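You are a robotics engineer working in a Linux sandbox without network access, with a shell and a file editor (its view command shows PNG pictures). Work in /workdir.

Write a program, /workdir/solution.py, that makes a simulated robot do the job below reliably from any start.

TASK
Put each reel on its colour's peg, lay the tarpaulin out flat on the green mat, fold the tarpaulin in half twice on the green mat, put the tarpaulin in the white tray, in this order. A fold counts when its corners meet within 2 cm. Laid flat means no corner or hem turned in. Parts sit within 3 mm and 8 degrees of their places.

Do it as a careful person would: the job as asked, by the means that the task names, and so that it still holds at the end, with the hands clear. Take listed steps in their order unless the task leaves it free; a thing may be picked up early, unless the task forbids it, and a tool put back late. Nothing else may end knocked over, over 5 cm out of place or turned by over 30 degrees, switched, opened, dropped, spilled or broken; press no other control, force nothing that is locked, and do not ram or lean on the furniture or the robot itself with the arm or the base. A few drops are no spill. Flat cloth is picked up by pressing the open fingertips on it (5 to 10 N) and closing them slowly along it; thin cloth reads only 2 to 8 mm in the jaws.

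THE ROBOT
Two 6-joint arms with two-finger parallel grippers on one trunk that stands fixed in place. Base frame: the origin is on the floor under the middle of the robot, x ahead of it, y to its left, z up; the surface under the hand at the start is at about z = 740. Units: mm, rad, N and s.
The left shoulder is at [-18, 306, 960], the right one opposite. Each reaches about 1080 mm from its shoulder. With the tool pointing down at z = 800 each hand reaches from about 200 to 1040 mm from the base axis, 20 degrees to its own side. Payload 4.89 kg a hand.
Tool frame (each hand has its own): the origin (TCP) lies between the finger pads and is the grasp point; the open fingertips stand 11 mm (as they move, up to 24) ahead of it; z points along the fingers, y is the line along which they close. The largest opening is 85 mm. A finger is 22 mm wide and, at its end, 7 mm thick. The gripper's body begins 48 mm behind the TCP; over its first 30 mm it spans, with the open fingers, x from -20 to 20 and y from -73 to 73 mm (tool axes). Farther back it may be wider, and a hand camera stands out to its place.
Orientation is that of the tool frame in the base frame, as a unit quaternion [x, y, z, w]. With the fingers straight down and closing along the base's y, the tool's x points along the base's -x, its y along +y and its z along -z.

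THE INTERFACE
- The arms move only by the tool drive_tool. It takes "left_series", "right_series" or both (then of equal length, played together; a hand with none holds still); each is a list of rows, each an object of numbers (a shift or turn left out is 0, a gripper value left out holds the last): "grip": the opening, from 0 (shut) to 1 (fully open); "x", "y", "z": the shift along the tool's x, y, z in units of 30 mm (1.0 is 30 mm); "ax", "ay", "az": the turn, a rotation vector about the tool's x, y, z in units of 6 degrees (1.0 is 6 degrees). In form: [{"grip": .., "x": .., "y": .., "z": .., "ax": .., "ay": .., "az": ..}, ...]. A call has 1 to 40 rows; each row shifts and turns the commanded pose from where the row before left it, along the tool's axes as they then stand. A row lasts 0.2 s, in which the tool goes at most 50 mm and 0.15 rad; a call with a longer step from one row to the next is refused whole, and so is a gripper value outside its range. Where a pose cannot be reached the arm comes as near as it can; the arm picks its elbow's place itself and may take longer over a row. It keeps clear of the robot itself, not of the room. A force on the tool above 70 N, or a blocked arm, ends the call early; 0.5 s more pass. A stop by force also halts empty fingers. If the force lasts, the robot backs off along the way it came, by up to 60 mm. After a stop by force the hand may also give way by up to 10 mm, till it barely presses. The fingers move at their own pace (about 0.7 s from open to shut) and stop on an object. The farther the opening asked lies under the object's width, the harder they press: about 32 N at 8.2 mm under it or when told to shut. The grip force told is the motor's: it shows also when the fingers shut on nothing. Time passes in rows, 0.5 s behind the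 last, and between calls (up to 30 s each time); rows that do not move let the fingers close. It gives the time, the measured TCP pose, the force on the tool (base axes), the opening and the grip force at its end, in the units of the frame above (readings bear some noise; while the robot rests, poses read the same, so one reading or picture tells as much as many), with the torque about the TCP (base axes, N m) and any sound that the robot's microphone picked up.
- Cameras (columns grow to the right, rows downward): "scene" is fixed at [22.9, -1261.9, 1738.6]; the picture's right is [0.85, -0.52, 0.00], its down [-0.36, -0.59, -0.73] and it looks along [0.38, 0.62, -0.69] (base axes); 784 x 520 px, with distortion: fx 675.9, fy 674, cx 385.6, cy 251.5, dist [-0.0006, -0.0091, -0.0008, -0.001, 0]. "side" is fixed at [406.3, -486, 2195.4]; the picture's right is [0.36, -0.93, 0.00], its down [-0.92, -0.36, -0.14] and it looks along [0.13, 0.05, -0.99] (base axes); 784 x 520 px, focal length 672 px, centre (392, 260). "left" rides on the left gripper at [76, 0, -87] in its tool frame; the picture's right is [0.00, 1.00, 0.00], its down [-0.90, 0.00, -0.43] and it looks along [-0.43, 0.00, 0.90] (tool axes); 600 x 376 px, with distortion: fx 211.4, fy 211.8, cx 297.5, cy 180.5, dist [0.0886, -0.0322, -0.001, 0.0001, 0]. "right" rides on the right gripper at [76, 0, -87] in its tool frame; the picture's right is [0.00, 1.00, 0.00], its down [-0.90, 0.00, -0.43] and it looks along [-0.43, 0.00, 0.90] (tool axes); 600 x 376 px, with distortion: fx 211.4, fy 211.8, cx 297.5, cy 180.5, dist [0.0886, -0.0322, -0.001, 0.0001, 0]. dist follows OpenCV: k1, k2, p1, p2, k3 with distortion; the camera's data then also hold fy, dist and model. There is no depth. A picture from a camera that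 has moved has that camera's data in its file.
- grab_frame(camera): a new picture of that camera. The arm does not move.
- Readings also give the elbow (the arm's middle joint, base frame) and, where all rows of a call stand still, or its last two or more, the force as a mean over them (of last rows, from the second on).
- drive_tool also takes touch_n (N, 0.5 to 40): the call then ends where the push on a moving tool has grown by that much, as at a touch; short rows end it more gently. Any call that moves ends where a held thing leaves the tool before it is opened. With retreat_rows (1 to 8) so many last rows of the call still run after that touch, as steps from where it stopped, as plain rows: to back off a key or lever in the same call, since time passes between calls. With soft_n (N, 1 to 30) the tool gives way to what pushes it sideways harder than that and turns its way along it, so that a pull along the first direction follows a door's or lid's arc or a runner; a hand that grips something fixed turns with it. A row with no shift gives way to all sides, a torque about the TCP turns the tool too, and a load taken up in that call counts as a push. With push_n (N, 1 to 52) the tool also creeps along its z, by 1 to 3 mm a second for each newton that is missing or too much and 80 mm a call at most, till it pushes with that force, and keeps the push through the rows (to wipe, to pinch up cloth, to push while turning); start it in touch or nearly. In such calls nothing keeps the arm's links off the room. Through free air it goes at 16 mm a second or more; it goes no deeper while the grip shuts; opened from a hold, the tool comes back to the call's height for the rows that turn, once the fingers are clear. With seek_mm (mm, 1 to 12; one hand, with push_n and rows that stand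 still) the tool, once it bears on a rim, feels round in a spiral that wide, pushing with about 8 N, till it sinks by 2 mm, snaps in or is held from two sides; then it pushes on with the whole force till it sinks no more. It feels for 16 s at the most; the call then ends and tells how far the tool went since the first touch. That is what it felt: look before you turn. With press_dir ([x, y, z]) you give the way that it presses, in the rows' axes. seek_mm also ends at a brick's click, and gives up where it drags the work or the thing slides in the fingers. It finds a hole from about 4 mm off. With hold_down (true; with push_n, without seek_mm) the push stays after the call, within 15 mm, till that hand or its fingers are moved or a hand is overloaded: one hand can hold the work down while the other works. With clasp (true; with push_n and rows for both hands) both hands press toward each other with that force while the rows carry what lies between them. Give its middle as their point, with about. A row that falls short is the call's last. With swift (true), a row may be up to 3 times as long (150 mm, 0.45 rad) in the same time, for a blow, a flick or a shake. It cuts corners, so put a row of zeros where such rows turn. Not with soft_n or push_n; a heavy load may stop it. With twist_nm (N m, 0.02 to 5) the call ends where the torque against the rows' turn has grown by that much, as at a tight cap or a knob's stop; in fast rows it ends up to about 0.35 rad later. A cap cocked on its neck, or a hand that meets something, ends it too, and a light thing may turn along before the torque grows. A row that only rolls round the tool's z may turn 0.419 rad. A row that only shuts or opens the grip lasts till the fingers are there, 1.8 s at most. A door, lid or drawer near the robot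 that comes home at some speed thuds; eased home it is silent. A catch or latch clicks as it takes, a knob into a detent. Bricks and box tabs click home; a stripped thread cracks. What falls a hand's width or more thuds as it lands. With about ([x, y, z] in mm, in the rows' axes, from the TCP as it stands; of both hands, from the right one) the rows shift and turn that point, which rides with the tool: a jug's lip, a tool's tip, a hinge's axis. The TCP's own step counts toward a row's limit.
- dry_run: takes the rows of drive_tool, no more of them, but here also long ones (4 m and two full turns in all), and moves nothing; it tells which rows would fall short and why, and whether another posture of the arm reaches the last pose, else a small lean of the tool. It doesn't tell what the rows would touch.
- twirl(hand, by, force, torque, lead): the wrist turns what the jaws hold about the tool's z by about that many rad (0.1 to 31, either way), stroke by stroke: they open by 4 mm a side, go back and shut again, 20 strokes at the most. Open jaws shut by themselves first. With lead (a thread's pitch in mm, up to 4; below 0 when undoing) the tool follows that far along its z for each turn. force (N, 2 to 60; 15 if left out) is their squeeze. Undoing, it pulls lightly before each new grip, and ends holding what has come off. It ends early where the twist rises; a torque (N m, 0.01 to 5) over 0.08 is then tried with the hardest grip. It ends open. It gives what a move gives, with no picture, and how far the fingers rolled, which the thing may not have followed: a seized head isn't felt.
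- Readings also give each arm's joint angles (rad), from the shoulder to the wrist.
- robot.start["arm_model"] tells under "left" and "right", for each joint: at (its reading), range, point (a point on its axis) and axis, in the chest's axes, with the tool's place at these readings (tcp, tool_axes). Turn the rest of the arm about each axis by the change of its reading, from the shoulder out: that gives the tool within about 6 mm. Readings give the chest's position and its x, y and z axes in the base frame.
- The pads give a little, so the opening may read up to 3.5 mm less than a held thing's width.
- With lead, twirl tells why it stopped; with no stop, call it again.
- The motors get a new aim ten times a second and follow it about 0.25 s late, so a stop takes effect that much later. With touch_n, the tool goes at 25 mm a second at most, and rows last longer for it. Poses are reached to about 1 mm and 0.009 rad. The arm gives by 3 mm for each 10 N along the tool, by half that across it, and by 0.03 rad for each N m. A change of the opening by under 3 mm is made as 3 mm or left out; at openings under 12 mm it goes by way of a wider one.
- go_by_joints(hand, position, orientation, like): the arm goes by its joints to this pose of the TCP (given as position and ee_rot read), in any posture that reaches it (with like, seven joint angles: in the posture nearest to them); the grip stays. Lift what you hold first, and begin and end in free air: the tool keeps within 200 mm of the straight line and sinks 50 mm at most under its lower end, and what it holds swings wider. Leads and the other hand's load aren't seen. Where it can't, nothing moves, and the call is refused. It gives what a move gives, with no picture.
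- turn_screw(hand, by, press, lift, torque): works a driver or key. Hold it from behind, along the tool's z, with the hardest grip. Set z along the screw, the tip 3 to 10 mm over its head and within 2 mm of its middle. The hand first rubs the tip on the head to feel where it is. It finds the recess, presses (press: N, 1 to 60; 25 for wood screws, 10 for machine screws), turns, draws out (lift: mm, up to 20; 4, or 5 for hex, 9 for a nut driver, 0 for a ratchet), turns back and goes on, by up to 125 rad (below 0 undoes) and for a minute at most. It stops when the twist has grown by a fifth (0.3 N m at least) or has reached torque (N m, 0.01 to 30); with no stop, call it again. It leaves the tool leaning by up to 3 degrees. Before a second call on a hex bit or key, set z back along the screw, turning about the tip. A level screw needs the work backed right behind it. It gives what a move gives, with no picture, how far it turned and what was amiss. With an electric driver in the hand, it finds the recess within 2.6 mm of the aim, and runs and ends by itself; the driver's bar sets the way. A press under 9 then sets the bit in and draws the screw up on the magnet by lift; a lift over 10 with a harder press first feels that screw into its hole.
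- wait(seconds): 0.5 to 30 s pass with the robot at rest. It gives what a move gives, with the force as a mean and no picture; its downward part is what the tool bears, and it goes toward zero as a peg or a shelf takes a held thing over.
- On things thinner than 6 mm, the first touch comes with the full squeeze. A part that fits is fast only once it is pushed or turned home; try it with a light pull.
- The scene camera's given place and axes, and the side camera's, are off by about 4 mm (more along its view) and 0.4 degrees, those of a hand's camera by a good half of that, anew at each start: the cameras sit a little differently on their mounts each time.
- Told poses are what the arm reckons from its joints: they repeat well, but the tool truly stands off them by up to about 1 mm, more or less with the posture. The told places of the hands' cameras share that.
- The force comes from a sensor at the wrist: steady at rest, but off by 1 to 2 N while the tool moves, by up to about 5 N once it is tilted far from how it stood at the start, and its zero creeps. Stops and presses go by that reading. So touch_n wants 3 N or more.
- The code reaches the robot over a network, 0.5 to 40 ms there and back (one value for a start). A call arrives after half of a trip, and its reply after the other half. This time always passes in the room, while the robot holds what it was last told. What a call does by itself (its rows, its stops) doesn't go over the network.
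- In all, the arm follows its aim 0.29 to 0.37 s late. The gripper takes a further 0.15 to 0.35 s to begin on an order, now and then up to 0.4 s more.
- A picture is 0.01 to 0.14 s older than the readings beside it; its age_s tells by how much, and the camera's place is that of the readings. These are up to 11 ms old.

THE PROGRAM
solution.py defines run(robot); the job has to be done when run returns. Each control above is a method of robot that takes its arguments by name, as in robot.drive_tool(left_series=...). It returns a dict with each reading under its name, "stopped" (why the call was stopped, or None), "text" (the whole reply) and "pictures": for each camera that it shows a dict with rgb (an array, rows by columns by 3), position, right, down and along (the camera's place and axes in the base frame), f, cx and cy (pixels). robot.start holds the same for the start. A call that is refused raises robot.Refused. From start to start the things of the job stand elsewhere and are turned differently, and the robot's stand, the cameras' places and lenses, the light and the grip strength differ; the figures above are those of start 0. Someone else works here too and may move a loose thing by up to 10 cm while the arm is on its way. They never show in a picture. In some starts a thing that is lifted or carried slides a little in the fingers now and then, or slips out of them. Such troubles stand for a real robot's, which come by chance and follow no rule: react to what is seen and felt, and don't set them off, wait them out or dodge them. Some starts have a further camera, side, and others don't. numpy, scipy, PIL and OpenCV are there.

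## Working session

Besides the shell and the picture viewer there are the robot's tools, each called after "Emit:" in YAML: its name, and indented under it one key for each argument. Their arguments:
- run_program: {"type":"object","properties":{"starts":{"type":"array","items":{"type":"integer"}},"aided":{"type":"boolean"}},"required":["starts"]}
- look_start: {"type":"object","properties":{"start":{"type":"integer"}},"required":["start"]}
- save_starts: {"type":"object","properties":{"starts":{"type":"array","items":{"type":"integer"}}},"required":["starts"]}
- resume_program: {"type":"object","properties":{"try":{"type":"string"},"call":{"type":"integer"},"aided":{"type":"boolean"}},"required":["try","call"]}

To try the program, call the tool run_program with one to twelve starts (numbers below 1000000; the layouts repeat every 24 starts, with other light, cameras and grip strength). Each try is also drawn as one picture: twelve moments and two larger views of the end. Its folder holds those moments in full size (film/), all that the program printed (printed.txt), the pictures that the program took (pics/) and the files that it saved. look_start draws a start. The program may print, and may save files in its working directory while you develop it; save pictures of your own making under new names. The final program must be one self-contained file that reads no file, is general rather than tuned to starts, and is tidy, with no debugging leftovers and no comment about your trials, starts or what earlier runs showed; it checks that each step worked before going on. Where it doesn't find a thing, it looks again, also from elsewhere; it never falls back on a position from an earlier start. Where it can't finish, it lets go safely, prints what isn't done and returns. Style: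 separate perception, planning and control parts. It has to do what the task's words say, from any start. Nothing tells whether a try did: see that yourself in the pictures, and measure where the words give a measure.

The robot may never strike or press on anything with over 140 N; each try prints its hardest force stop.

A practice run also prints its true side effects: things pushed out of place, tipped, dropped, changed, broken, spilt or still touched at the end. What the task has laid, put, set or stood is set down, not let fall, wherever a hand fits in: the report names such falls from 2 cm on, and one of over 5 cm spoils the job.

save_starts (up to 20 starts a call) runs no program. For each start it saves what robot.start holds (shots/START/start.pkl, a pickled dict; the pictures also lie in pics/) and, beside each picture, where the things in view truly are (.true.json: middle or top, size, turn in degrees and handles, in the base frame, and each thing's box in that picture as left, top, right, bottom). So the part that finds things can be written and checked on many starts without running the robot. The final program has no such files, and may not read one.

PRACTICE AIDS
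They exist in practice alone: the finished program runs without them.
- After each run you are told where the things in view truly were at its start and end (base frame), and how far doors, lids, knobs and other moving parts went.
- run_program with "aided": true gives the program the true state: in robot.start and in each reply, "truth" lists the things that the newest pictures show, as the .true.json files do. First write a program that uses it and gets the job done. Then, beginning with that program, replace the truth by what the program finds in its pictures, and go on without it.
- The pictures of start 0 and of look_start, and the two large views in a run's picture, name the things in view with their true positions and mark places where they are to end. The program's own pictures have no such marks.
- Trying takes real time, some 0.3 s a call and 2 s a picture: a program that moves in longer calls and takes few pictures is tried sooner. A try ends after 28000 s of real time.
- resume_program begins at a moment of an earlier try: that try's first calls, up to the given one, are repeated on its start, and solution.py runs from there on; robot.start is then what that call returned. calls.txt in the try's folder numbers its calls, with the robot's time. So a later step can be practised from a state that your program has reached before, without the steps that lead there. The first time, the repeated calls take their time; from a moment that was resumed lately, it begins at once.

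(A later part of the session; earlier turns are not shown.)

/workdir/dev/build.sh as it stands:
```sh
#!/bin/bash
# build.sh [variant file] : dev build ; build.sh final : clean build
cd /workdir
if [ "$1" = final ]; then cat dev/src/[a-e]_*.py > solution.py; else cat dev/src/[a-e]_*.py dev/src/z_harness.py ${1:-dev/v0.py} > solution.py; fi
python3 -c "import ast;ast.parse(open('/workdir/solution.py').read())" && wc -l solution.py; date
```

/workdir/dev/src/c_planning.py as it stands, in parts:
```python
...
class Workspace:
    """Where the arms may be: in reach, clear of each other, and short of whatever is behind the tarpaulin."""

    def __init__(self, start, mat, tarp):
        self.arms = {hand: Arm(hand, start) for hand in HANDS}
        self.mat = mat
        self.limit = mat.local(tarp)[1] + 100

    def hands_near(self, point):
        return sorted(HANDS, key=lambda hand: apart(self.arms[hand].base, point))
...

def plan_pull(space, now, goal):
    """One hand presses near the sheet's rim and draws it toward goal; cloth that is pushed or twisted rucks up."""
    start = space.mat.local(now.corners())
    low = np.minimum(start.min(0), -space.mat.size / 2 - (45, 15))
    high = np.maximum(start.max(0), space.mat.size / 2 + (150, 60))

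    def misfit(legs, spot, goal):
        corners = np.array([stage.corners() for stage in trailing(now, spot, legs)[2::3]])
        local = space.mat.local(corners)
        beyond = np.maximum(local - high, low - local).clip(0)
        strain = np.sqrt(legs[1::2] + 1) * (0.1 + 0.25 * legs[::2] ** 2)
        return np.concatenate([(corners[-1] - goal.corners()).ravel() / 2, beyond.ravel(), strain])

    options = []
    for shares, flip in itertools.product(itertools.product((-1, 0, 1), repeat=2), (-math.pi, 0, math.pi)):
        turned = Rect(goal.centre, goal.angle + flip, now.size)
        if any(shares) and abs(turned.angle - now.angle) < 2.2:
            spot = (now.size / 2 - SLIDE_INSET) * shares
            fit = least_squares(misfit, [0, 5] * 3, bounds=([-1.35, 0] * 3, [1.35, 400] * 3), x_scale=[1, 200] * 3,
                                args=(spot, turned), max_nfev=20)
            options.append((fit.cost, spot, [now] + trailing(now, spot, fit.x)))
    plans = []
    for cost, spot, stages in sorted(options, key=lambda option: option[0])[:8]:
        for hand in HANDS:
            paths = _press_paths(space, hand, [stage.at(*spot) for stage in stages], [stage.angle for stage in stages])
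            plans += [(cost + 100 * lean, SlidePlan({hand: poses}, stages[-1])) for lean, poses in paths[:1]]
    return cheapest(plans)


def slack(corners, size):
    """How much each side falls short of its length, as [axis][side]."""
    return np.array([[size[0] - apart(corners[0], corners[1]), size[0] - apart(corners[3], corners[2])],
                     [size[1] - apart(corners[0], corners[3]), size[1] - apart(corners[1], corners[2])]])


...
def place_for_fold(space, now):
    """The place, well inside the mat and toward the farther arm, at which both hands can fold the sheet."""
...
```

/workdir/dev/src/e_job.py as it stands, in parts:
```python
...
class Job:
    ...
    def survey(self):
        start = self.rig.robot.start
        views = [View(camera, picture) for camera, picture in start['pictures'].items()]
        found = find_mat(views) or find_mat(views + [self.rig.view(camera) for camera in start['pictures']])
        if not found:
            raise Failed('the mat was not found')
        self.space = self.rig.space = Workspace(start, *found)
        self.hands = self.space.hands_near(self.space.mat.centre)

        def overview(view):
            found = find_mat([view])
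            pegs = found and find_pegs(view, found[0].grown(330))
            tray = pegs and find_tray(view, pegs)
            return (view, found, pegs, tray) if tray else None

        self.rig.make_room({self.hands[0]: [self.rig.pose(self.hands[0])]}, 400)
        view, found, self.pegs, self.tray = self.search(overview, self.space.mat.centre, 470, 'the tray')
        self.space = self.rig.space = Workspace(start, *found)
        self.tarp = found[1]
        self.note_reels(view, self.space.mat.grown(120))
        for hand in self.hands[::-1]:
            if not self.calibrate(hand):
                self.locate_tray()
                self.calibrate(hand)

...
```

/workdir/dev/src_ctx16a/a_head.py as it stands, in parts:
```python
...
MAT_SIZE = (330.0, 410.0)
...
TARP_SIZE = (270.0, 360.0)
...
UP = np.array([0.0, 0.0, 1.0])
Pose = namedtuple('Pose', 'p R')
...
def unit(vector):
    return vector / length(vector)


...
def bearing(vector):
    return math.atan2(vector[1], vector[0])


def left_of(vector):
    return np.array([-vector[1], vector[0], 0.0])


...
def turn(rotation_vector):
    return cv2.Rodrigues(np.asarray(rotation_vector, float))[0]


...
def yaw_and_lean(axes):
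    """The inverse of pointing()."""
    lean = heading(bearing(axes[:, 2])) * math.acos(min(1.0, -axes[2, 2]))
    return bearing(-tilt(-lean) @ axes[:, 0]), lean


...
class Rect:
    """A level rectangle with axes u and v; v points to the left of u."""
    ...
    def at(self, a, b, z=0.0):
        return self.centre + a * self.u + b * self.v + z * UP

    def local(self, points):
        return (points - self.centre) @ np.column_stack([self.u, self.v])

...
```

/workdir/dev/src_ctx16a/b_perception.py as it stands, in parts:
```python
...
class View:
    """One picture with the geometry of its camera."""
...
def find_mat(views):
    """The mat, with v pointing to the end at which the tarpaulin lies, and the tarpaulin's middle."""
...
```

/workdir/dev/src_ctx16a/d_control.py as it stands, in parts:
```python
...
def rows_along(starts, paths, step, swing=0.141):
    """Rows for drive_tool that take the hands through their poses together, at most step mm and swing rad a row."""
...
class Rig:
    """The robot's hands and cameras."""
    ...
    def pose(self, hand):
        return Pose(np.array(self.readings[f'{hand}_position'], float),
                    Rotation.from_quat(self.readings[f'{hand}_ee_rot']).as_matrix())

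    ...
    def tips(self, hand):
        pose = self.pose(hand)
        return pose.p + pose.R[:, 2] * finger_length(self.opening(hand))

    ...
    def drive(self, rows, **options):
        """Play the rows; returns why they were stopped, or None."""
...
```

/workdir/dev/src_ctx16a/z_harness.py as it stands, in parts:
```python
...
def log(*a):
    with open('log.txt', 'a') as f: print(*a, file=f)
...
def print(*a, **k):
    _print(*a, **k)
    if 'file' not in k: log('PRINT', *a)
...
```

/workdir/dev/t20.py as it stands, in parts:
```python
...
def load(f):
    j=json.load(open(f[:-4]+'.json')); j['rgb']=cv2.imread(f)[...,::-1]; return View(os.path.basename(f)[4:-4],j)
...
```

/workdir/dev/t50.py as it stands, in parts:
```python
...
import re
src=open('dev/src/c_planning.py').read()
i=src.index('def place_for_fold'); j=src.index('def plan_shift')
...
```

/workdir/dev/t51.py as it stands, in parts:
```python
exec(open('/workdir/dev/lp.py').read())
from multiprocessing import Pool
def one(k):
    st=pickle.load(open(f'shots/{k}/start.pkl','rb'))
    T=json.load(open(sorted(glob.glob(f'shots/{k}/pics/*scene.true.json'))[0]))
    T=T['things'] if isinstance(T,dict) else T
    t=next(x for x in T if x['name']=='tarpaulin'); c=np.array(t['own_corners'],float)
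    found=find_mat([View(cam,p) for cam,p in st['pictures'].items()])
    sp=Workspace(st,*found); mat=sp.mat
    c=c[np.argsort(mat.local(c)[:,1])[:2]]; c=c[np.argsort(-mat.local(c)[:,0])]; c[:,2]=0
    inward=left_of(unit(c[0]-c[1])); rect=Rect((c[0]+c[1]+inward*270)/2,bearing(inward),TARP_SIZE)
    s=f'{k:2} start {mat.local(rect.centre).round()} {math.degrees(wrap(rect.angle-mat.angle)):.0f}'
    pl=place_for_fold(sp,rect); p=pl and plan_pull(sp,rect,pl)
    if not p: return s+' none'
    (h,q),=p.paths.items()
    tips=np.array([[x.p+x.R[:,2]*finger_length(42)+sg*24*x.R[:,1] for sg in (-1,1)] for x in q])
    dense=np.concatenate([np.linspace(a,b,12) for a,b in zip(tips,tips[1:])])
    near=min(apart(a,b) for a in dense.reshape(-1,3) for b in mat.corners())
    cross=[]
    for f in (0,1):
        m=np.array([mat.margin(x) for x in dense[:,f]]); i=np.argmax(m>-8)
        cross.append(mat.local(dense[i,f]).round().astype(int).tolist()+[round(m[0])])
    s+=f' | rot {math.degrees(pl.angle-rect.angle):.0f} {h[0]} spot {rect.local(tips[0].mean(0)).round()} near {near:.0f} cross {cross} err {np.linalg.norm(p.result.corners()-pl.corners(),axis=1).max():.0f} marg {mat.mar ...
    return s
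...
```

```bash
cd /workdir && cat runs/069_start2431/printed.txt runs/070_start2431/printed.txt runs/071_start2431/printed.txt | cut -c1-250; tail -30 runs/071_start2431/solution.py; cat dev/v0.py; cat dev/x14.py | head -40
```

```text
clock: 141.0
left_position: [943.2, 399.1, 765.7]
left_ee_rot: [-0.648, 0.749, 0.099, 0.097]
left_force: [-0.5, -1.1, 1.7]
left_torque: [-0.01, -0.06, -0.04]
left_opening: 42.0
left_grasp_force: 0.2
left_joint angles: [-0.054, 1.213, 0.0, 0.653, 1.897, 1.847, 1.368]
left_elbow: [458.1, 433.9, 1108.9]
right_position: [464.4, -352.1, 1039.6]
right_ee_rot: [-0.086, 0.996, 0.001, -0.004]
right_force: [0.4, 0.0, -0.1]
right_torque: [0.02, 0.06, -0.01]
right_opening: 85.0
right_grasp_force: 0.0
right_joint angles: [-0.166, -0.216, 0.0, 2.026, 1.801, 1.569, -0.339]
right_elbow: [-28.9, -398.0, 1375.1]
left joints allow a turn about the tool's z of: [4.363, -1.571]
chest position: [-0.2, -0.6, 960.0]
chest axes: [[1.0, -0.0009, 0.0001], [0.0009, 1.0, 0.0001], [-0.0001, -0.0001, 1.0]]
stops so far: 1, the hardest at 89 N
stopped in row 6 (left hand): the force on the tool passed its limit at 89 N (the readings are from after the stop); the commanded pose is now the measured one
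clock: 139.3
left_position: [938.6, 422.8, 765.2]
left_ee_rot: [0.718, -0.689, -0.068, -0.068]
left_force: [-0.3, -0.1, 4.4]
left_mean force: [-0.37, -0.09, 4.65]
left_torque: [-0.05, -0.04, 0.02]
left_opening: 42.0
left_grasp_force: 0.2
left_joint angles: [-0.103, 1.197, 0.0, 0.668, 1.881, 1.763, 1.508]
left_elbow: [454.1, 454.0, 1114.9]
right_position: [464.9, -350.8, 1039.8]
right_ee_rot: [-0.087, 0.996, 0.001, -0.004]
right_force: [-0.4, -0.5, 0.0]
right_mean force: [-0.29, -0.32, 0.15]
right_torque: [0.07, -0.07, -0.02]
right_opening: 85.0
right_grasp_force: 0.0
right_joint angles: [-0.164, -0.215, 0.0, 2.025, 1.801, 1.569, -0.339]
right_elbow: [-28.0, -398.1, 1375.1]
left joints allow a turn about the tool's z of: [4.538, -1.396]
chest position: [-0.2, -0.3, 960.0]
chest axes: [[1.0, 0.0, 0.0001], [0.0, 1.0, 0.0001], [-0.0001, -0.0001, 1.0]]
clock: 137.9
left_position: [938.7, 422.7, 765.2]
left_ee_rot: [0.718, -0.689, -0.069, -0.068]
left_force: [-0.4, 0.1, 2.8]
left_mean force: [-0.26, 0.09, 0.92]
left_torque: [-0.05, -0.02, 0.03]
left_opening: 42.0
left_grasp_force: 0.3
left_joint angles: [-0.103, 1.197, 0.0, 0.668, 1.88, 1.765, 1.508]
left_elbow: [454.1, 454.0, 1114.9]
right_position: [464.9, -350.8, 1039.8]
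right_ee_rot: [-0.087, 0.996, 0.001, -0.004]
right_force: [-0.2, -0.4, 0.3]
right_mean force: [-0.26, -0.34, 0.12]
right_torque: [0.05, -0.03, 0.0]
right_opening: 85.0
right_grasp_force: 0.0
right_joint angles: [-0.164, -0.215, 0.0, 2.025, 1.801, 1.569, -0.339]
right_elbow: [-28.0, -398.1, 1375.1]
left joints allow a turn about the tool's z of: [4.538, -1.396]
chest position: [-0.2, -0.3, 960.0]
chest axes: [[1.0, 0.0, 0.0001], [0.0, 1.0, 0.0], [-0.0001, 0.0, 1.0]]
def run(robot):
    print(robot.start['text'][:1500])
    robot.grab_frame(camera='scene'); robot.grab_frame(camera='left')
def variant(k): return {}
PARENT = '046'
DEFAULTS = {'REL': 16.0, 'LOOSE': 7, 'OV': 0, 'WAY': [(35, 2), (60, 40)], 'STEP': 12}
PARAMS = {51: {'REL': 12, 'WAY': [(0, -3), (35, -1), (60, 40)], 'STEP': 7}, 52: {'REL': 22, 'WAY': [(35, 2), (60, 40)], 'STEP': 7}}
def setup(job):
    k = _os.getcwd().split('start')[1]
    L = open(f'/workdir/runs/{PARENT}_start{k}/log.txt').read().split('\n')
    hs = [i for i, l in enumerate(L) if l.startswith('HOLD True')]
    x = _nums(L[max(j for j in range(hs[-1]) if L[j].startswith('SHEET 2'))])
    job.folds_done = 2
    job.measure(Rect(x[1:3], math.radians(x[3]), x[4:6]))
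    job.open_side = true_corners(job).mean(0) - job.sheet.rect.centre
def experiment(job):
    rig = job.rig
    setup(job)
    bay, overhangs = job.tray.bay.facing(job.space.mat.u), np.full(2, OVERHANG + OV)
    overhangs += np.array([LOOSE, 0])[::job.loose_side()]
    log('LOOSE', job.loose_side(), overhangs)
    plan = job.carry_by_hem(overhangs, lambda grasp: stow_plans(job.space, job.sheet, grasp, bay))
    snap(job, 'held')
    rig.grip(plan.grips, REL)
    poses = {h: rig.pose(h) for h in plan.grips}
    way = heading(plan.stations[-1].angle)
    rig.follow({h: [Pose(pose.p - a * way + b * UP, pose.R) for a, b in WAY] for h, pose in poses.items()}, STEP)
    job.measure(bay.grown(-10))
```

Emit:
save_starts:
  starts: [2431,967,2435,2447,2455]

```text
shots/2431: start.pkl, pics/000_scene.true.json, pics/000_right.true.json, pics/000_left.true.json, pics/000_side.true.json
shots/967: start.pkl, pics/000_scene.true.json, pics/000_right.true.json, pics/000_left.true.json, pics/000_side.true.json
shots/2435: start.pkl, pics/000_scene.true.json, pics/000_right.true.json, pics/000_left.true.json, pics/000_side.true.json
shots/2447: start.pkl, pics/000_scene.true.json, pics/000_right.true.json, pics/000_left.true.json, pics/000_side.true.json
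shots/2455: start.pkl, pics/000_scene.true.json, pics/000_right.true.json, pics/000_left.true.json, pics/000_side.true.json
```

```bash
cd /workdir && ls shots | tr '\n' ' '; grep -l . runs/06[4-9]*/log.txt runs/072*/log.txt | while read f; do echo $f $(grep -c "passed its limit" $f); done | grep -v " 0$"; grep -h "passed its limit" runs/*/log.txt | cut -c1-160 | tail -20
```

```text
0 1 10 11 12 13 14 15 16 17 18 19 2 20 21 22 23 2431 2435 2447 2455 3 4 5 6 7 8 9 967 runs/072_start2431/log.txt 1
  #92 t150.6 r272 39 rows {'push_n': 5.0} ('l', [943.2, 403.4, 765.2], [-3.4, 5.0, 2.3], 42.7) STOP stopped in row 6 (left hand): the force on the tool passed i
```

```bash
cd /workdir && cat > dev/t52.py <<'E'
exec(open('/workdir/dev/lp.py').read())
src=open('dev/src/c_planning.py').read()
i=src.index('def plan_pull'); j=src.index('def slack')
exec(src[i:j].replace("            plans += [","            print(round(cost), spot, hand, [(round(l,2), space.mat.local(space.mat.centre+100*p[0].R[:,2]).round().tolist()) for l,p in paths], space.mat.local(stages[-1].centre).round(), round(math.degrees(stages[-1].angle-goal.angle)))\n            plans += ["))
for k in map(int,sys.argv[1:]):
    st=pickle.load(open(f'shots/{k}/start.pkl','rb'))
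    T=json.load(open(sorted(glob.glob(f'shots/{k}/pics/*scene.true.json'))[0]))
    T=T['things'] if isinstance(T,dict) else T
    t=next(x for x in T if x['name']=='tarpaulin'); c=np.array(t['own_corners'],float)
    found=find_mat([View(cam,p) for cam,p in st['pictures'].items()])
    sp=Workspace(st,*found); mat=sp.mat
    c=c[np.argsort(mat.local(c)[:,1])[:2]]; c=c[np.argsort(-mat.local(c)[:,0])]; c[:,2]=0
    inward=left_of(unit(c[0]-c[1])); rect=Rect((c[0]+c[1]+inward*270)/2,bearing(inward),TARP_SIZE)
    print(k, mat.centre, sp.limit, mat.local(rect.centre), math.degrees(rect.angle))
    pl=place_for_fold(sp,rect); p=pl and plan_pull(sp,rect,pl)
E
python3 dev/t52.py 2431 967 2435 2447 | cut -c1-250
```

```text
2431 [758. 182.   0.] 428.99462461924384 [ 35.74 339.83] 92.87036518431465
23 [-101. -146.] left [(np.float64(0.2), [20.0, 1.0]), (np.float64(0.22), [-1.0, 20.0]), (np.float64(0.22), [-1.0, 20.0]), (np.float64(0.4), [39.0, 2.0]), (np.float64(0.42), [-2.0, 39.0]), (np.float64(0.42), [-2.0, 39.0])] [-12.  -0.] 0
23 [-101. -146.] right [] [-12.  -0.] 0
29 [  0. 146.] left [(np.float64(0.42), [-2.0, 39.0])] [-12.  -0.] 180
29 [  0. 146.] right [] [-12.  -0.] 180
61 [   0. -146.] left [(np.float64(0.41), [-2.0, 39.0])] [-11.  -0.] 0
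61 [   0. -146.] right [] [-11.  -0.] 0
151 [101. 146.] left [] [-15.  -1.] 180
151 [101. 146.] right [] [-15.  -1.] 180
300 [-101.  146.] left [(np.float64(0.0), [0.0, 0.0]), (np.float64(0.02), [0.0, 0.0]), (np.float64(0.2), [-20.0, -1.0]), (np.float64(0.4), [-39.0, -2.0])] [5. 2.] 178
300 [-101.  146.] right [] [5. 2.] 178
1756 [-101.    0.] left [(np.float64(0.2), [20.0, 1.0]), (np.float64(0.4), [39.0, 2.0])] [-60.  -2.] 3
1756 [-101.    0.] right [] [-60.  -2.] 3
3477 [ 101. -146.] left [] [ 56. -12.] -11
3477 [ 101. -146.] right [] [ 56. -12.] -11
10501 [-101.  146.] left [] [-70.  52.] 27
10501 [-101.  146.] right [] [-70.  52.] 27
967 [761. 179.   0.] 428.9565534201658 [ 32.74 342.83] 92.87036518431465
23 [-101. -146.] left [(np.float64(0.22), [-1.0, 20.0]), (np.float64(0.22), [-1.0, 20.0]), (np.float64(0.4), [39.0, 2.0]), (np.float64(0.42), [-2.0, 39.0]), (np.float64(0.42), [-2.0, 39.0])] [-12.  -0.] 0
23 [-101. -146.] right [] [-12.  -0.] 0
30 [  0. 146.] left [(np.float64(0.42), [-2.0, 39.0])] [-12.  -0.] 180
30 [  0. 146.] right [] [-12.  -0.] 180
60 [   0. -146.] left [] [-11.  -0.] 0
60 [   0. -146.] right [] [-11.  -0.] 0
157 [101. 146.] left [] [-16.   0.] 181
157 [101. 146.] right [] [-16.   0.] 181
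312 [-101.  146.] left [(np.float64(0.0), [0.0, 0.0]), (np.float64(0.02), [0.0, 0.0]), (np.float64(0.2), [-20.0, -1.0]), (np.float64(0.4), [-39.0, -2.0])] [6. 2.] 178
312 [-101.  146.] right [] [6. 2.] 178
1784 [-101.    0.] left [(np.float64(0.2), [20.0, 1.0]), (np.float64(0.4), [39.0, 2.0])] [-61.  -2.] 4
1784 [-101.    0.] right [] [-61.  -2.] 4
3268 [ 101. -146.] left [] [ 53. -11.] -11
3268 [ 101. -146.] right [] [ 53. -11.] -11
10969 [-101.  146.] left [] [-70.  52.] 28
10969 [-101.  146.] right [] [-70.  52.] 28
2435 [807.5 233.    0. ] 418.98949084979165 [ 50.62 324.47] 88.88914071704897
21 [-101. -146.] left [(np.float64(0.2), [20.0, -0.0]), (np.float64(0.4), [39.0, -1.0])] [-18. -12.] 0
21 [-101. -146.] right [] [-18. -12.] 0
28 [  0. 146.] left [] [-18. -12.] 180
28 [  0. 146.] right [] [-18. -12.] 180
68 [   0. -146.] left [] [-17. -12.] 0
68 [   0. -146.] right [] [-17. -12.] 0
377 [-101.  146.] left [(np.float64(0.2), [-20.0, 0.0]), (np.float64(0.4), [-39.0, 1.0])] [  2. -10.] 178
377 [-101.  146.] right [] [  2. -10.] 178
598 [101. 146.] left [] [-40.  -3.] 185
598 [101. 146.] right [] [-40.  -3.] 185
1540 [-101.    0.] left [(np.float64(0.4), [39.0, -1.0])] [-62.  -9.] 4
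1540 [-101.    0.] right [] [-62.  -9.] 4
4107 [ 101. -146.] left [] [ 58. -22.] -11
4107 [ 101. -146.] right [] [ 58. -22.] -11
9155 [-101.  146.] left [] [-71.  47.] 23
9155 [-101.  146.] right [] [-71.  47.] 23
2447 [810.5 233.    0. ] 431.97848869277436 [ 12.98 343.87] 87.46223571101748
20 [-101. -146.] left [(np.float64(0.2), [20.0, -1.0]), (np.float64(0.4), [39.0, -2.0]), (np.float64(0.41), [2.0, 39.0]), (np.float64(0.42), [2.0, 39.0])] [-18. -12.] 0
20 [-101. -146.] right [] [-18. -12.] 0
47 [   0. -146.] left [] [-18. -12.] 0
47 [   0. -146.] right [] [-18. -12.] 0
59 [  0. 146.] left [] [-14. -13.] 179
59 [  0. 146.] right [] [-14. -13.] 179
499 [-101.  146.] left [(np.float64(0.2), [-20.0, 1.0]), (np.float64(0.4), [-39.0, 2.0])] [ 4. -8.] 177
499 [-101.  146.] right [] [ 4. -8.] 177
777 [101. 146.] left [] [-38.  -4.] 184
777 [101. 146.] right [] [-38.  -4.] 184
1488 [-101.    0.] left [(np.float64(0.4), [39.0, -2.0])] [-60.  -9.] 4
1488 [-101.    0.] right [] [-60.  -9.] 4
2102 [ 101. -146.] left [] [ 23. -20.] -7
2102 [ 101. -146.] right [] [ 23. -20.] -7
14075 [-101.    0.] left [] [122. -21.] 168
14075 [-101.    0.] right [] [122. -21.] 168
```

```bash
cd /workdir && cat > dev/x15.py <<'E'
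STEP = 16
def variant(k): return {}
def experiment(R):
    st = _pk.load(open('/workdir/shots/2431/start.pkl', 'rb'))
    rig = Rig(R)
    mat = Rect((755, 188), 0.0, MAT_SIZE)
    rig.space = Workspace(st, mat, mat.at(0, 318))
    here = rig.pose('left')
    log('pose', here.p, here.R.round(3).tolist())
    rect = Rect((0, 0), math.radians(92.9), TARP_SIZE)
    rect = Rect(rig.tips('left') - rect.at(-101, -146), rect.angle, TARP_SIZE)
    plan = plan_pull(rig.space, rect, Rect((743, 187.9), 0.0, TARP_SIZE))
    poses = plan.paths['left']
    turned = here.R @ poses[0].R.T
    log([(mat.local(p.p).round().tolist(), round(math.degrees(yaw_and_lean(p.R)[0]))) for p in poses], turned.round(2).tolist())
    stages = [rect]
    path = [Pose(here.p + p.p - poses[0].p, turn((yaw_and_lean(p.R)[0] - yaw_and_lean(poses[0].R)[0]) * UP) @ here.R) for p in poses[1:]]
    rows = rows_along({'left': here}, {'left': path}, STEP)['left']
    log(np.cumsum([30 * math.hypot(r['x'], r['y'], r['z']) for r in rows]).round().tolist())
    for k in range(0, 24):
        if rig.drive({'left': rows_along({'left': here}, {'left': path}, 4)['left'][k:k + 1]}, push_n=5.0): break
        log(k, mat.local(rig.tips('left')), rig.tips('left')[2])
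E
dev/build.sh dev/x15.py
```

```text
2088 solution.py
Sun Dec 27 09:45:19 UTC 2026
```

Emit:
resume_program:
  try: "072_start2431"
  call: 91
  aided: true

```text
start 2431: the program ran to its end; ended at 162 s after 15 calls; force stops 1, the hardest at 74 N; side effects: tarp is still touched; picture: runs/074_start2431/film.png
truly, at the start (base frame, mm): red strap reel middle [814.0, 46.0, 755.0], turned 126.0 degrees; yellow strap reel middle [698.0, 188.0, 755.0], turned 93.0 degrees; green strap reel middle [709.0, 120.0, 755.0], turned 126.0 degrees; black strap reel middle [641.0, 100.0, 755.0], turned -12.0 degrees; tarpaulin middle [796.0, 516.0, 741.0], its own corners [[959.0, 640.0, 723.0], [620.0, 648.0, 740.0], [621.0, 378.0, 744.0], [980.0, 396.0, 741.0]], 100% lying open; green mat top [760.0, 190.0, 742.0], turned -90.0 degrees; white tray top [803.0, -145.0, 745.0], turned -90.0 degrees; white tray middle [765.0, -145.0, 758.0], turned -90.0 degrees; spare servo middle [682.0, -305.0, 750.0], turned -82.0 degrees; bearing packet middle [790.0, -305.0, 749.0], turned -96.0 degrees; spares box left front ear middle [675.0, -387.0, 741.0], turned to -0.0 degrees (shut 90.0, open 0.0)
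truly, at the end (base frame, mm): red strap reel middle [639.0, -72.0, 758.0], turned 127.0 degrees; yellow strap reel middle [639.0, -121.0, 758.0], turned 93.0 degrees; green strap reel middle [639.0, -170.0, 758.0], turned 127.0 degrees; black strap reel middle [639.0, -219.0, 758.0], turned -4.0 degrees; tarpaulin middle [806.0, 505.0, 741.0], its own corners [[993.0, 637.0, 739.0], [637.0, 646.0, 736.0], [623.0, 377.0, 744.0], [977.0, 369.0, 743.0]], 100% lying open; green mat top [760.0, 190.0, 742.0], turned -90.0 degrees; white tray top [803.0, -145.0, 745.0], turned -90.0 degrees; spare servo middle [682.0, -305.0, 750.0], turned -82.0 degrees; spares box inner wall middle [616.0, -500.0, 741.0], turned to -0.0 degrees (shut 90.0, open 0.0); spares box left front ear middle [675.0, -387.0, 741.0], turned to -0.0 degrees (shut 90.0, open 0.0); spares box wall top middle [645.0, -500.0, 741.0], turned to -0.0 degrees (shut 90.0, open 0.0); spares box front wall middle [675.0, -500.0, 741.0], turned to -0.0 degrees (shut 90.0, open 0.0); spares box left side middle [764.0, -387.0, 741.0], turned to -0.0 degrees (shut 90.0, open 0.0); bearing packet middle [790.0, -305.0, 749.0], turned -96.0 degrees; spares box middle [764.0, -500.0, 741.0], turned -90.0 degrees; spares box right front ear middle [675.0, -613.0, 741.0], turned to -0.0 degrees (shut 90.0, open 0.0)
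truly, parts that move: spares box left front ear turns from 90 (shut) to 0 (open) degrees: -0 at the start, -0 to -0 on the way, -0 at the end; spares box left side turns from 90 (shut) to 0 (open) degrees: -0 at the start, -0 to -0 on the way, -0 at the end; spares box inner wall turns from 90 (shut) to 0 (open) degrees: -0 at the start, -0 to -0 on the way, -0 at the end; spares box wall top turns from 90 (shut) to 0 (open) degrees: -0 at the start, -0 to -0 on the way, -0 at the end; spares box front wall turns from 90 (shut) to 0 (open) degrees: -0 at the start, -0 to -0 on the way, -0 at the end; spares box left back ear turns from 90 (shut) to 0 (open) degrees: 0 at the start, 0 to 0 on the way, 0 at the end; spares box left lid wing turns from 90 (shut) to 0 (open) degrees: 0 at the start, 0 to 0 on the way, 0 at the end; spares box right front ear turns from 90 (shut) to 0 (open) degrees: -0 at the start, -0 to -0 on the way, -0 at the end
```

```bash
cd /workdir && cat runs/074_start2431/log.txt | cut -c1-330
```

```text
LAYOUT 9 {} 09:49:02
pose [940.4 423.7 765. ] [[0.043, -0.999, -0.009], [-0.98, -0.044, 0.195], [-0.196, -0.0, -0.981]]
[([185.0, 236.0], 93), ([191.0, 171.0], 82), ([184.0, 107.0], 72), ([166.0, 45.0], 61), ([133.0, -10.0], 50), ([90.0, -58.0], 39), ([38.0, -96.0], 28), ([-11.0, -122.0], 19), ([-63.0, -138.0], 9), ([-117.0, -146.0], 0)] [[1.0, 0.01, -0.0], [-0.01, 1.0, 0.0], [0.0, -0.0, 1.0]]
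[13.0, 26.0, 39.0, 52.0, 65.0, 78.0, 91.0, 104.0, 117.0, 129.0, 142.0, 155.0, 168.0, 181.0, 194.0, 207.0, 220.0, 233.0, 246.0, 258.0, 271.0, 284.0, 297.0, 310.0, 323.0, 335.0, 348.0, 361.0, 374.0, 387.0, 401.0, 414.0, 428.0, 442.0, 456.0, 469.0, 483.0, 497.0, 510.0, 524.0, 538.0, 552.0]
  #1 t150.3 r5 1 rows {'push_n': 5.0} ('l', [940.1, 420.9, 765.0], [-0.1, 1.5, 5.2], 42.3) 
0 [184.9 237.3] 743.081135829327
  #2 t151.2 r7 1 rows {'push_n': 5.0} ('l', [940.6, 416.9, 765.3], [0.1, 1.6, 5.1], 42.3) 
1 [185.4 233.4] 743.3936946923022
  #3 t152.0 r10 1 rows {'push_n': 5.0} ('l', [941.1, 413.5, 765.0], [-0.5, 2.1, 5.3], 42.3) 
2 [186.  229.8] 743.0625038703772
  #4 t152.9 r13 1 rows {'push_n': 5.0} ('l', [941.5, 409.8, 765.3], [-0.1, 3.7, 5.1], 42.3) 
3 [186.6 226.3] 743.3934922526928
  #5 t153.7 r16 1 rows {'push_n': 5.0} ('l', [941.5, 408.9, 765.0], [0.0, 8.9, 6.9], 42.3) 
4 [186.5 225.6] 743.131879474744
  #6 t154.6 r19 1 rows {'push_n': 5.0} ('l', [942.3, 408.2, 764.9], [-2.4, 15.2, 7.0], 42.3) 
5 [187.3 224.9] 743.0325833436474
  #7 t155.4 r22 1 rows {'push_n': 5.0} ('l', [942.3, 407.7, 765.1], [-2.7, 21.4, 8.3], 42.7) 
6 [187.5 224.5] 743.3211177662856
  #8 t156.3 r24 1 rows {'push_n': 5.0} ('l', [942.5, 407.3, 765.1], [-2.6, 27.7, 9.2], 42.7) 
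7 [187.7 224.3] 743.3627388354829
  #9 t157.1 r26 1 rows {'push_n': 5.0} ('l', [942.7, 406.6, 765.0], [-3.5, 34.5, 10.1], 42.7) 
8 [187.9 223.8] 743.3060558652469
  #10 t158.0 r29 1 rows {'push_n': 5.0} ('l', [942.8, 406.2, 765.0], [-3.9, 39.9, 11.0], 42.7) 
9 [188.  223.4] 743.3130558475375
  #11 t158.8 r31 1 rows {'push_n': 5.0} ('l', [943.2, 404.7, 764.9], [-4.9, 46.9, 12.7], 43.8) 
10 [188.5 222.1] 743.4214516457292
  #12 t159.7 r33 1 rows {'push_n': 5.0} ('l', [943.3, 404.0, 764.8], [-6.3, 54.3, 13.4], 43.8) 
11 [188.7 221.6] 743.3758950807392
  #13 t160.5 r36 1 rows {'push_n': 5.0} ('l', [943.5, 403.5, 764.7], [-6.4, 60.7, 14.6], 44.1) 
12 [188.9 221.1] 743.3281164352765
  #14 t161.4 r38 1 rows {'push_n': 5.0} ('l', [944.1, 403.1, 764.4], [-10.0, 66.7, 16.4], 45.1) 
13 [189.5 220.8] 743.2068019234764
  #15 t162.2 r40 1 rows {'push_n': 5.0} ('l', [944.7, 400.6, 765.7], [-1.3, 1.7, 3.5], 42.0) STOP stopped in row 1 (left hand): the force on the tool passed its limit at 74 N (the readings are from after the stop); the commanded pose is now the mea
END 09:49:42 162.2
```

```bash
cd /workdir && sed -i 's/for k in range(0, 24)/for k in range(0, 16)/; s/\[k:k + 1\]}, push_n=5.0)/[k:k + 1]}, push_n=5.0, press_dir=list(-here.R[2]))/' dev/x15.py && dev/build.sh dev/x15.py
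```

```text
2088 solution.py
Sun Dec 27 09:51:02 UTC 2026
```

Emit:
resume_program:
  try: "072_start2431"
  call: 91

```text
start 2431: the program ran to its end; ended at 162 s after 15 calls; force stops 1, the hardest at 75 N; side effects: tarp is still touched; picture: runs/075_start2431/film.png
truly, at the start (base frame, mm): red strap reel middle [814.0, 46.0, 755.0], turned 126.0 degrees; yellow strap reel middle [698.0, 188.0, 755.0], turned 93.0 degrees; green strap reel middle [709.0, 120.0, 755.0], turned 126.0 degrees; black strap reel middle [641.0, 100.0, 755.0], turned -12.0 degrees; tarpaulin middle [796.0, 516.0, 741.0], its own corners [[959.0, 640.0, 723.0], [620.0, 648.0, 740.0], [621.0, 378.0, 744.0], [980.0, 396.0, 741.0]], 100% lying open; green mat top [760.0, 190.0, 742.0], turned -90.0 degrees; white tray top [803.0, -145.0, 745.0], turned -90.0 degrees; white tray middle [765.0, -145.0, 758.0], turned -90.0 degrees; spare servo middle [682.0, -305.0, 750.0], turned -82.0 degrees; bearing packet middle [790.0, -305.0, 749.0], turned -96.0 degrees; spares box left front ear middle [675.0, -387.0, 741.0], turned to -0.0 degrees (shut 90.0, open 0.0)
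truly, at the end (base frame, mm): red strap reel middle [639.0, -72.0, 758.0], turned 127.0 degrees; yellow strap reel middle [639.0, -121.0, 758.0], turned 93.0 degrees; green strap reel middle [639.0, -170.0, 758.0], turned 127.0 degrees; black strap reel middle [639.0, -219.0, 758.0], turned -4.0 degrees; tarpaulin middle [805.0, 506.0, 741.0], its own corners [[991.0, 639.0, 738.0], [635.0, 646.0, 735.0], [622.0, 377.0, 744.0], [977.0, 371.0, 741.0]], 100% lying open; green mat top [760.0, 190.0, 742.0], turned -90.0 degrees; white tray top [803.0, -145.0, 745.0], turned -90.0 degrees; spare servo middle [682.0, -305.0, 750.0], turned -82.0 degrees; spares box inner wall middle [616.0, -500.0, 741.0], turned to -0.0 degrees (shut 90.0, open 0.0); spares box left front ear middle [675.0, -387.0, 741.0], turned to -0.0 degrees (shut 90.0, open 0.0); spares box wall top middle [645.0, -500.0, 741.0], turned to -0.0 degrees (shut 90.0, open 0.0); spares box front wall middle [675.0, -500.0, 741.0], turned to -0.0 degrees (shut 90.0, open 0.0); spares box left side middle [764.0, -387.0, 741.0], turned to -0.0 degrees (shut 90.0, open 0.0); bearing packet middle [790.0, -305.0, 749.0], turned -96.0 degrees; spares box middle [764.0, -500.0, 741.0], turned -90.0 degrees; spares box right front ear middle [675.0, -613.0, 741.0], turned to -0.0 degrees (shut 90.0, open 0.0)
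truly, parts that move: spares box left front ear turns from 90 (shut) to 0 (open) degrees: -0 at the start, -0 to -0 on the way, -0 at the end; spares box inner wall turns from 90 (shut) to 0 (open) degrees: -0 at the start, -0 to -0 on the way, -0 at the end; spares box wall top turns from 90 (shut) to 0 (open) degrees: -0 at the start, -0 to -0 on the way, -0 at the end; spares box front wall turns from 90 (shut) to 0 (open) degrees: -0 at the start, -0 to -0 on the way, -0 at the end; spares box left side turns from 90 (shut) to 0 (open) degrees: -0 at the start, -0 to -0 on the way, -0 at the end; spares box right front ear turns from 90 (shut) to 0 (open) degrees: -0 at the start, -0 to -0 on the way, -0 at the end
```

```bash
cd /workdir && cat runs/075_start2431/log.txt | cut -c1-230 | tail -n +5
```

```text
  #1 t150.3 r5 1 rows {'push_n': 5.0, 'press_dir': [np.float64(0.19567187015610468), np.float64(8.800264007922942e-05), np.float64(0.9806694200826025)]} ('l', [940.0, 420.5, 765.0], [-0.2, 1.9, 5.6], 42.3) 
0 [184.8 236.9] 743.081135829327
  #2 t151.2 r9 1 rows {'push_n': 5.0, 'press_dir': [np.float64(0.19567187015610468), np.float64(8.800264007922942e-05), np.float64(0.9806694200826025)]} ('l', [940.7, 417.2, 765.3], [-0.3, 1.6, 5.0], 42.3) 
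1 [185.5 233.7] 743.3936946923022
  #3 t152.0 r12 1 rows {'push_n': 5.0, 'press_dir': [np.float64(0.19567187015610468), np.float64(8.800264007922942e-05), np.float64(0.9806694200826025)]} ('l', [940.7, 413.2, 765.0], [0.0, 2.1, 5.4], 42.3) 
2 [185.7 229.5] 743.0564301965983
  #4 t152.8 r15 1 rows {'push_n': 5.0, 'press_dir': [np.float64(0.19567187015610468), np.float64(8.800264007922942e-05), np.float64(0.9806694200826025)]} ('l', [941.3, 410.1, 765.2], [-0.3, 3.1, 5.2], 42.3) 
3 [186.3 226.4] 743.2679990506506
  #5 t153.7 r18 1 rows {'push_n': 5.0, 'press_dir': [np.float64(0.19567187015610468), np.float64(8.800264007922942e-05), np.float64(0.9806694200826025)]} ('l', [941.8, 409.0, 765.0], [-1.2, 9.8, 5.2], 42.3) 
4 [186.8 225.5] 743.1067957950766
  #6 t154.6 r22 1 rows {'push_n': 5.0, 'press_dir': [np.float64(0.19567187015610468), np.float64(8.800264007922942e-05), np.float64(0.9806694200826025)]} ('l', [942.1, 408.1, 765.0], [-2.5, 15.2, 6.0], 42.3) 
5 [187.2 224.8] 743.1390676000808
  #7 t155.4 r26 1 rows {'push_n': 5.0, 'press_dir': [np.float64(0.19567187015610468), np.float64(8.800264007922942e-05), np.float64(0.9806694200826025)]} ('l', [942.1, 407.7, 765.1], [-1.9, 21.3, 4.6], 42.3) 
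6 [187.3 224.4] 743.2456488363224
  #8 t156.2 r31 1 rows {'push_n': 5.0, 'press_dir': [np.float64(0.19567187015610468), np.float64(8.800264007922942e-05), np.float64(0.9806694200826025)]} ('l', [942.4, 407.4, 765.1], [-3.1, 28.3, 6.1], 42.7) 
7 [187.6 224.3] 743.3488230885321
  #9 t157.1 r34 1 rows {'push_n': 5.0, 'press_dir': [np.float64(0.19567187015610468), np.float64(8.800264007922942e-05), np.float64(0.9806694200826025)]} ('l', [942.4, 406.6, 765.2], [-3.4, 34.3, 6.1], 42.7) 
8 [187.6 223.7] 743.4845398996359
  #10 t157.9 r38 1 rows {'push_n': 5.0, 'press_dir': [np.float64(0.19567187015610468), np.float64(8.800264007922942e-05), np.float64(0.9806694200826025)]} ('l', [942.5, 405.3, 765.0], [-3.7, 39.7, 4.0], 42.7) 
9 [187.8 222.5] 743.3059794192073
  #11 t158.8 r42 1 rows {'push_n': 5.0, 'press_dir': [np.float64(0.19567187015610468), np.float64(8.800264007922942e-05), np.float64(0.9806694200826025)]} ('l', [942.6, 404.6, 765.1], [-3.9, 47.6, 6.0], 43.0) 
10 [187.9 222. ] 743.5085382526782
  #12 t159.7 r45 1 rows {'push_n': 5.0, 'press_dir': [np.float64(0.19567187015610468), np.float64(8.800264007922942e-05), np.float64(0.9806694200826025)]} ('l', [942.9, 404.0, 764.9], [-5.3, 55.6, 4.9], 43.0) 
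11 [188.2 221.5] 743.3393797537174
  #13 t160.7 r49 1 rows {'push_n': 5.0, 'press_dir': [np.float64(0.19567187015610468), np.float64(8.800264007922942e-05), np.float64(0.9806694200826025)]} ('l', [943.1, 403.5, 764.9], [-6.7, 62.6, 4.5], 43.8) 
12 [188.5 221.2] 743.5080871921656
  #14 t161.5 r51 1 rows {'push_n': 5.0, 'press_dir': [np.float64(0.19567187015610468), np.float64(8.800264007922942e-05), np.float64(0.9806694200826025)]} ('l', [943.7, 403.1, 764.8], [-7.8, 69.5, 6.6], 44.1) 
13 [189.1 220.9] 743.4846804657354
  #15 t162.3 r54 1 rows {'push_n': 5.0, 'press_dir': [np.float64(0.19567187015610468), np.float64(8.800264007922942e-05), np.float64(0.9806694200826025)]} ('l', [943.4, 402.0, 765.5], [-1.9, 3.7, 2.7], 42.3) STOP stopped in row 1 
END 09:52:21 162.3
```

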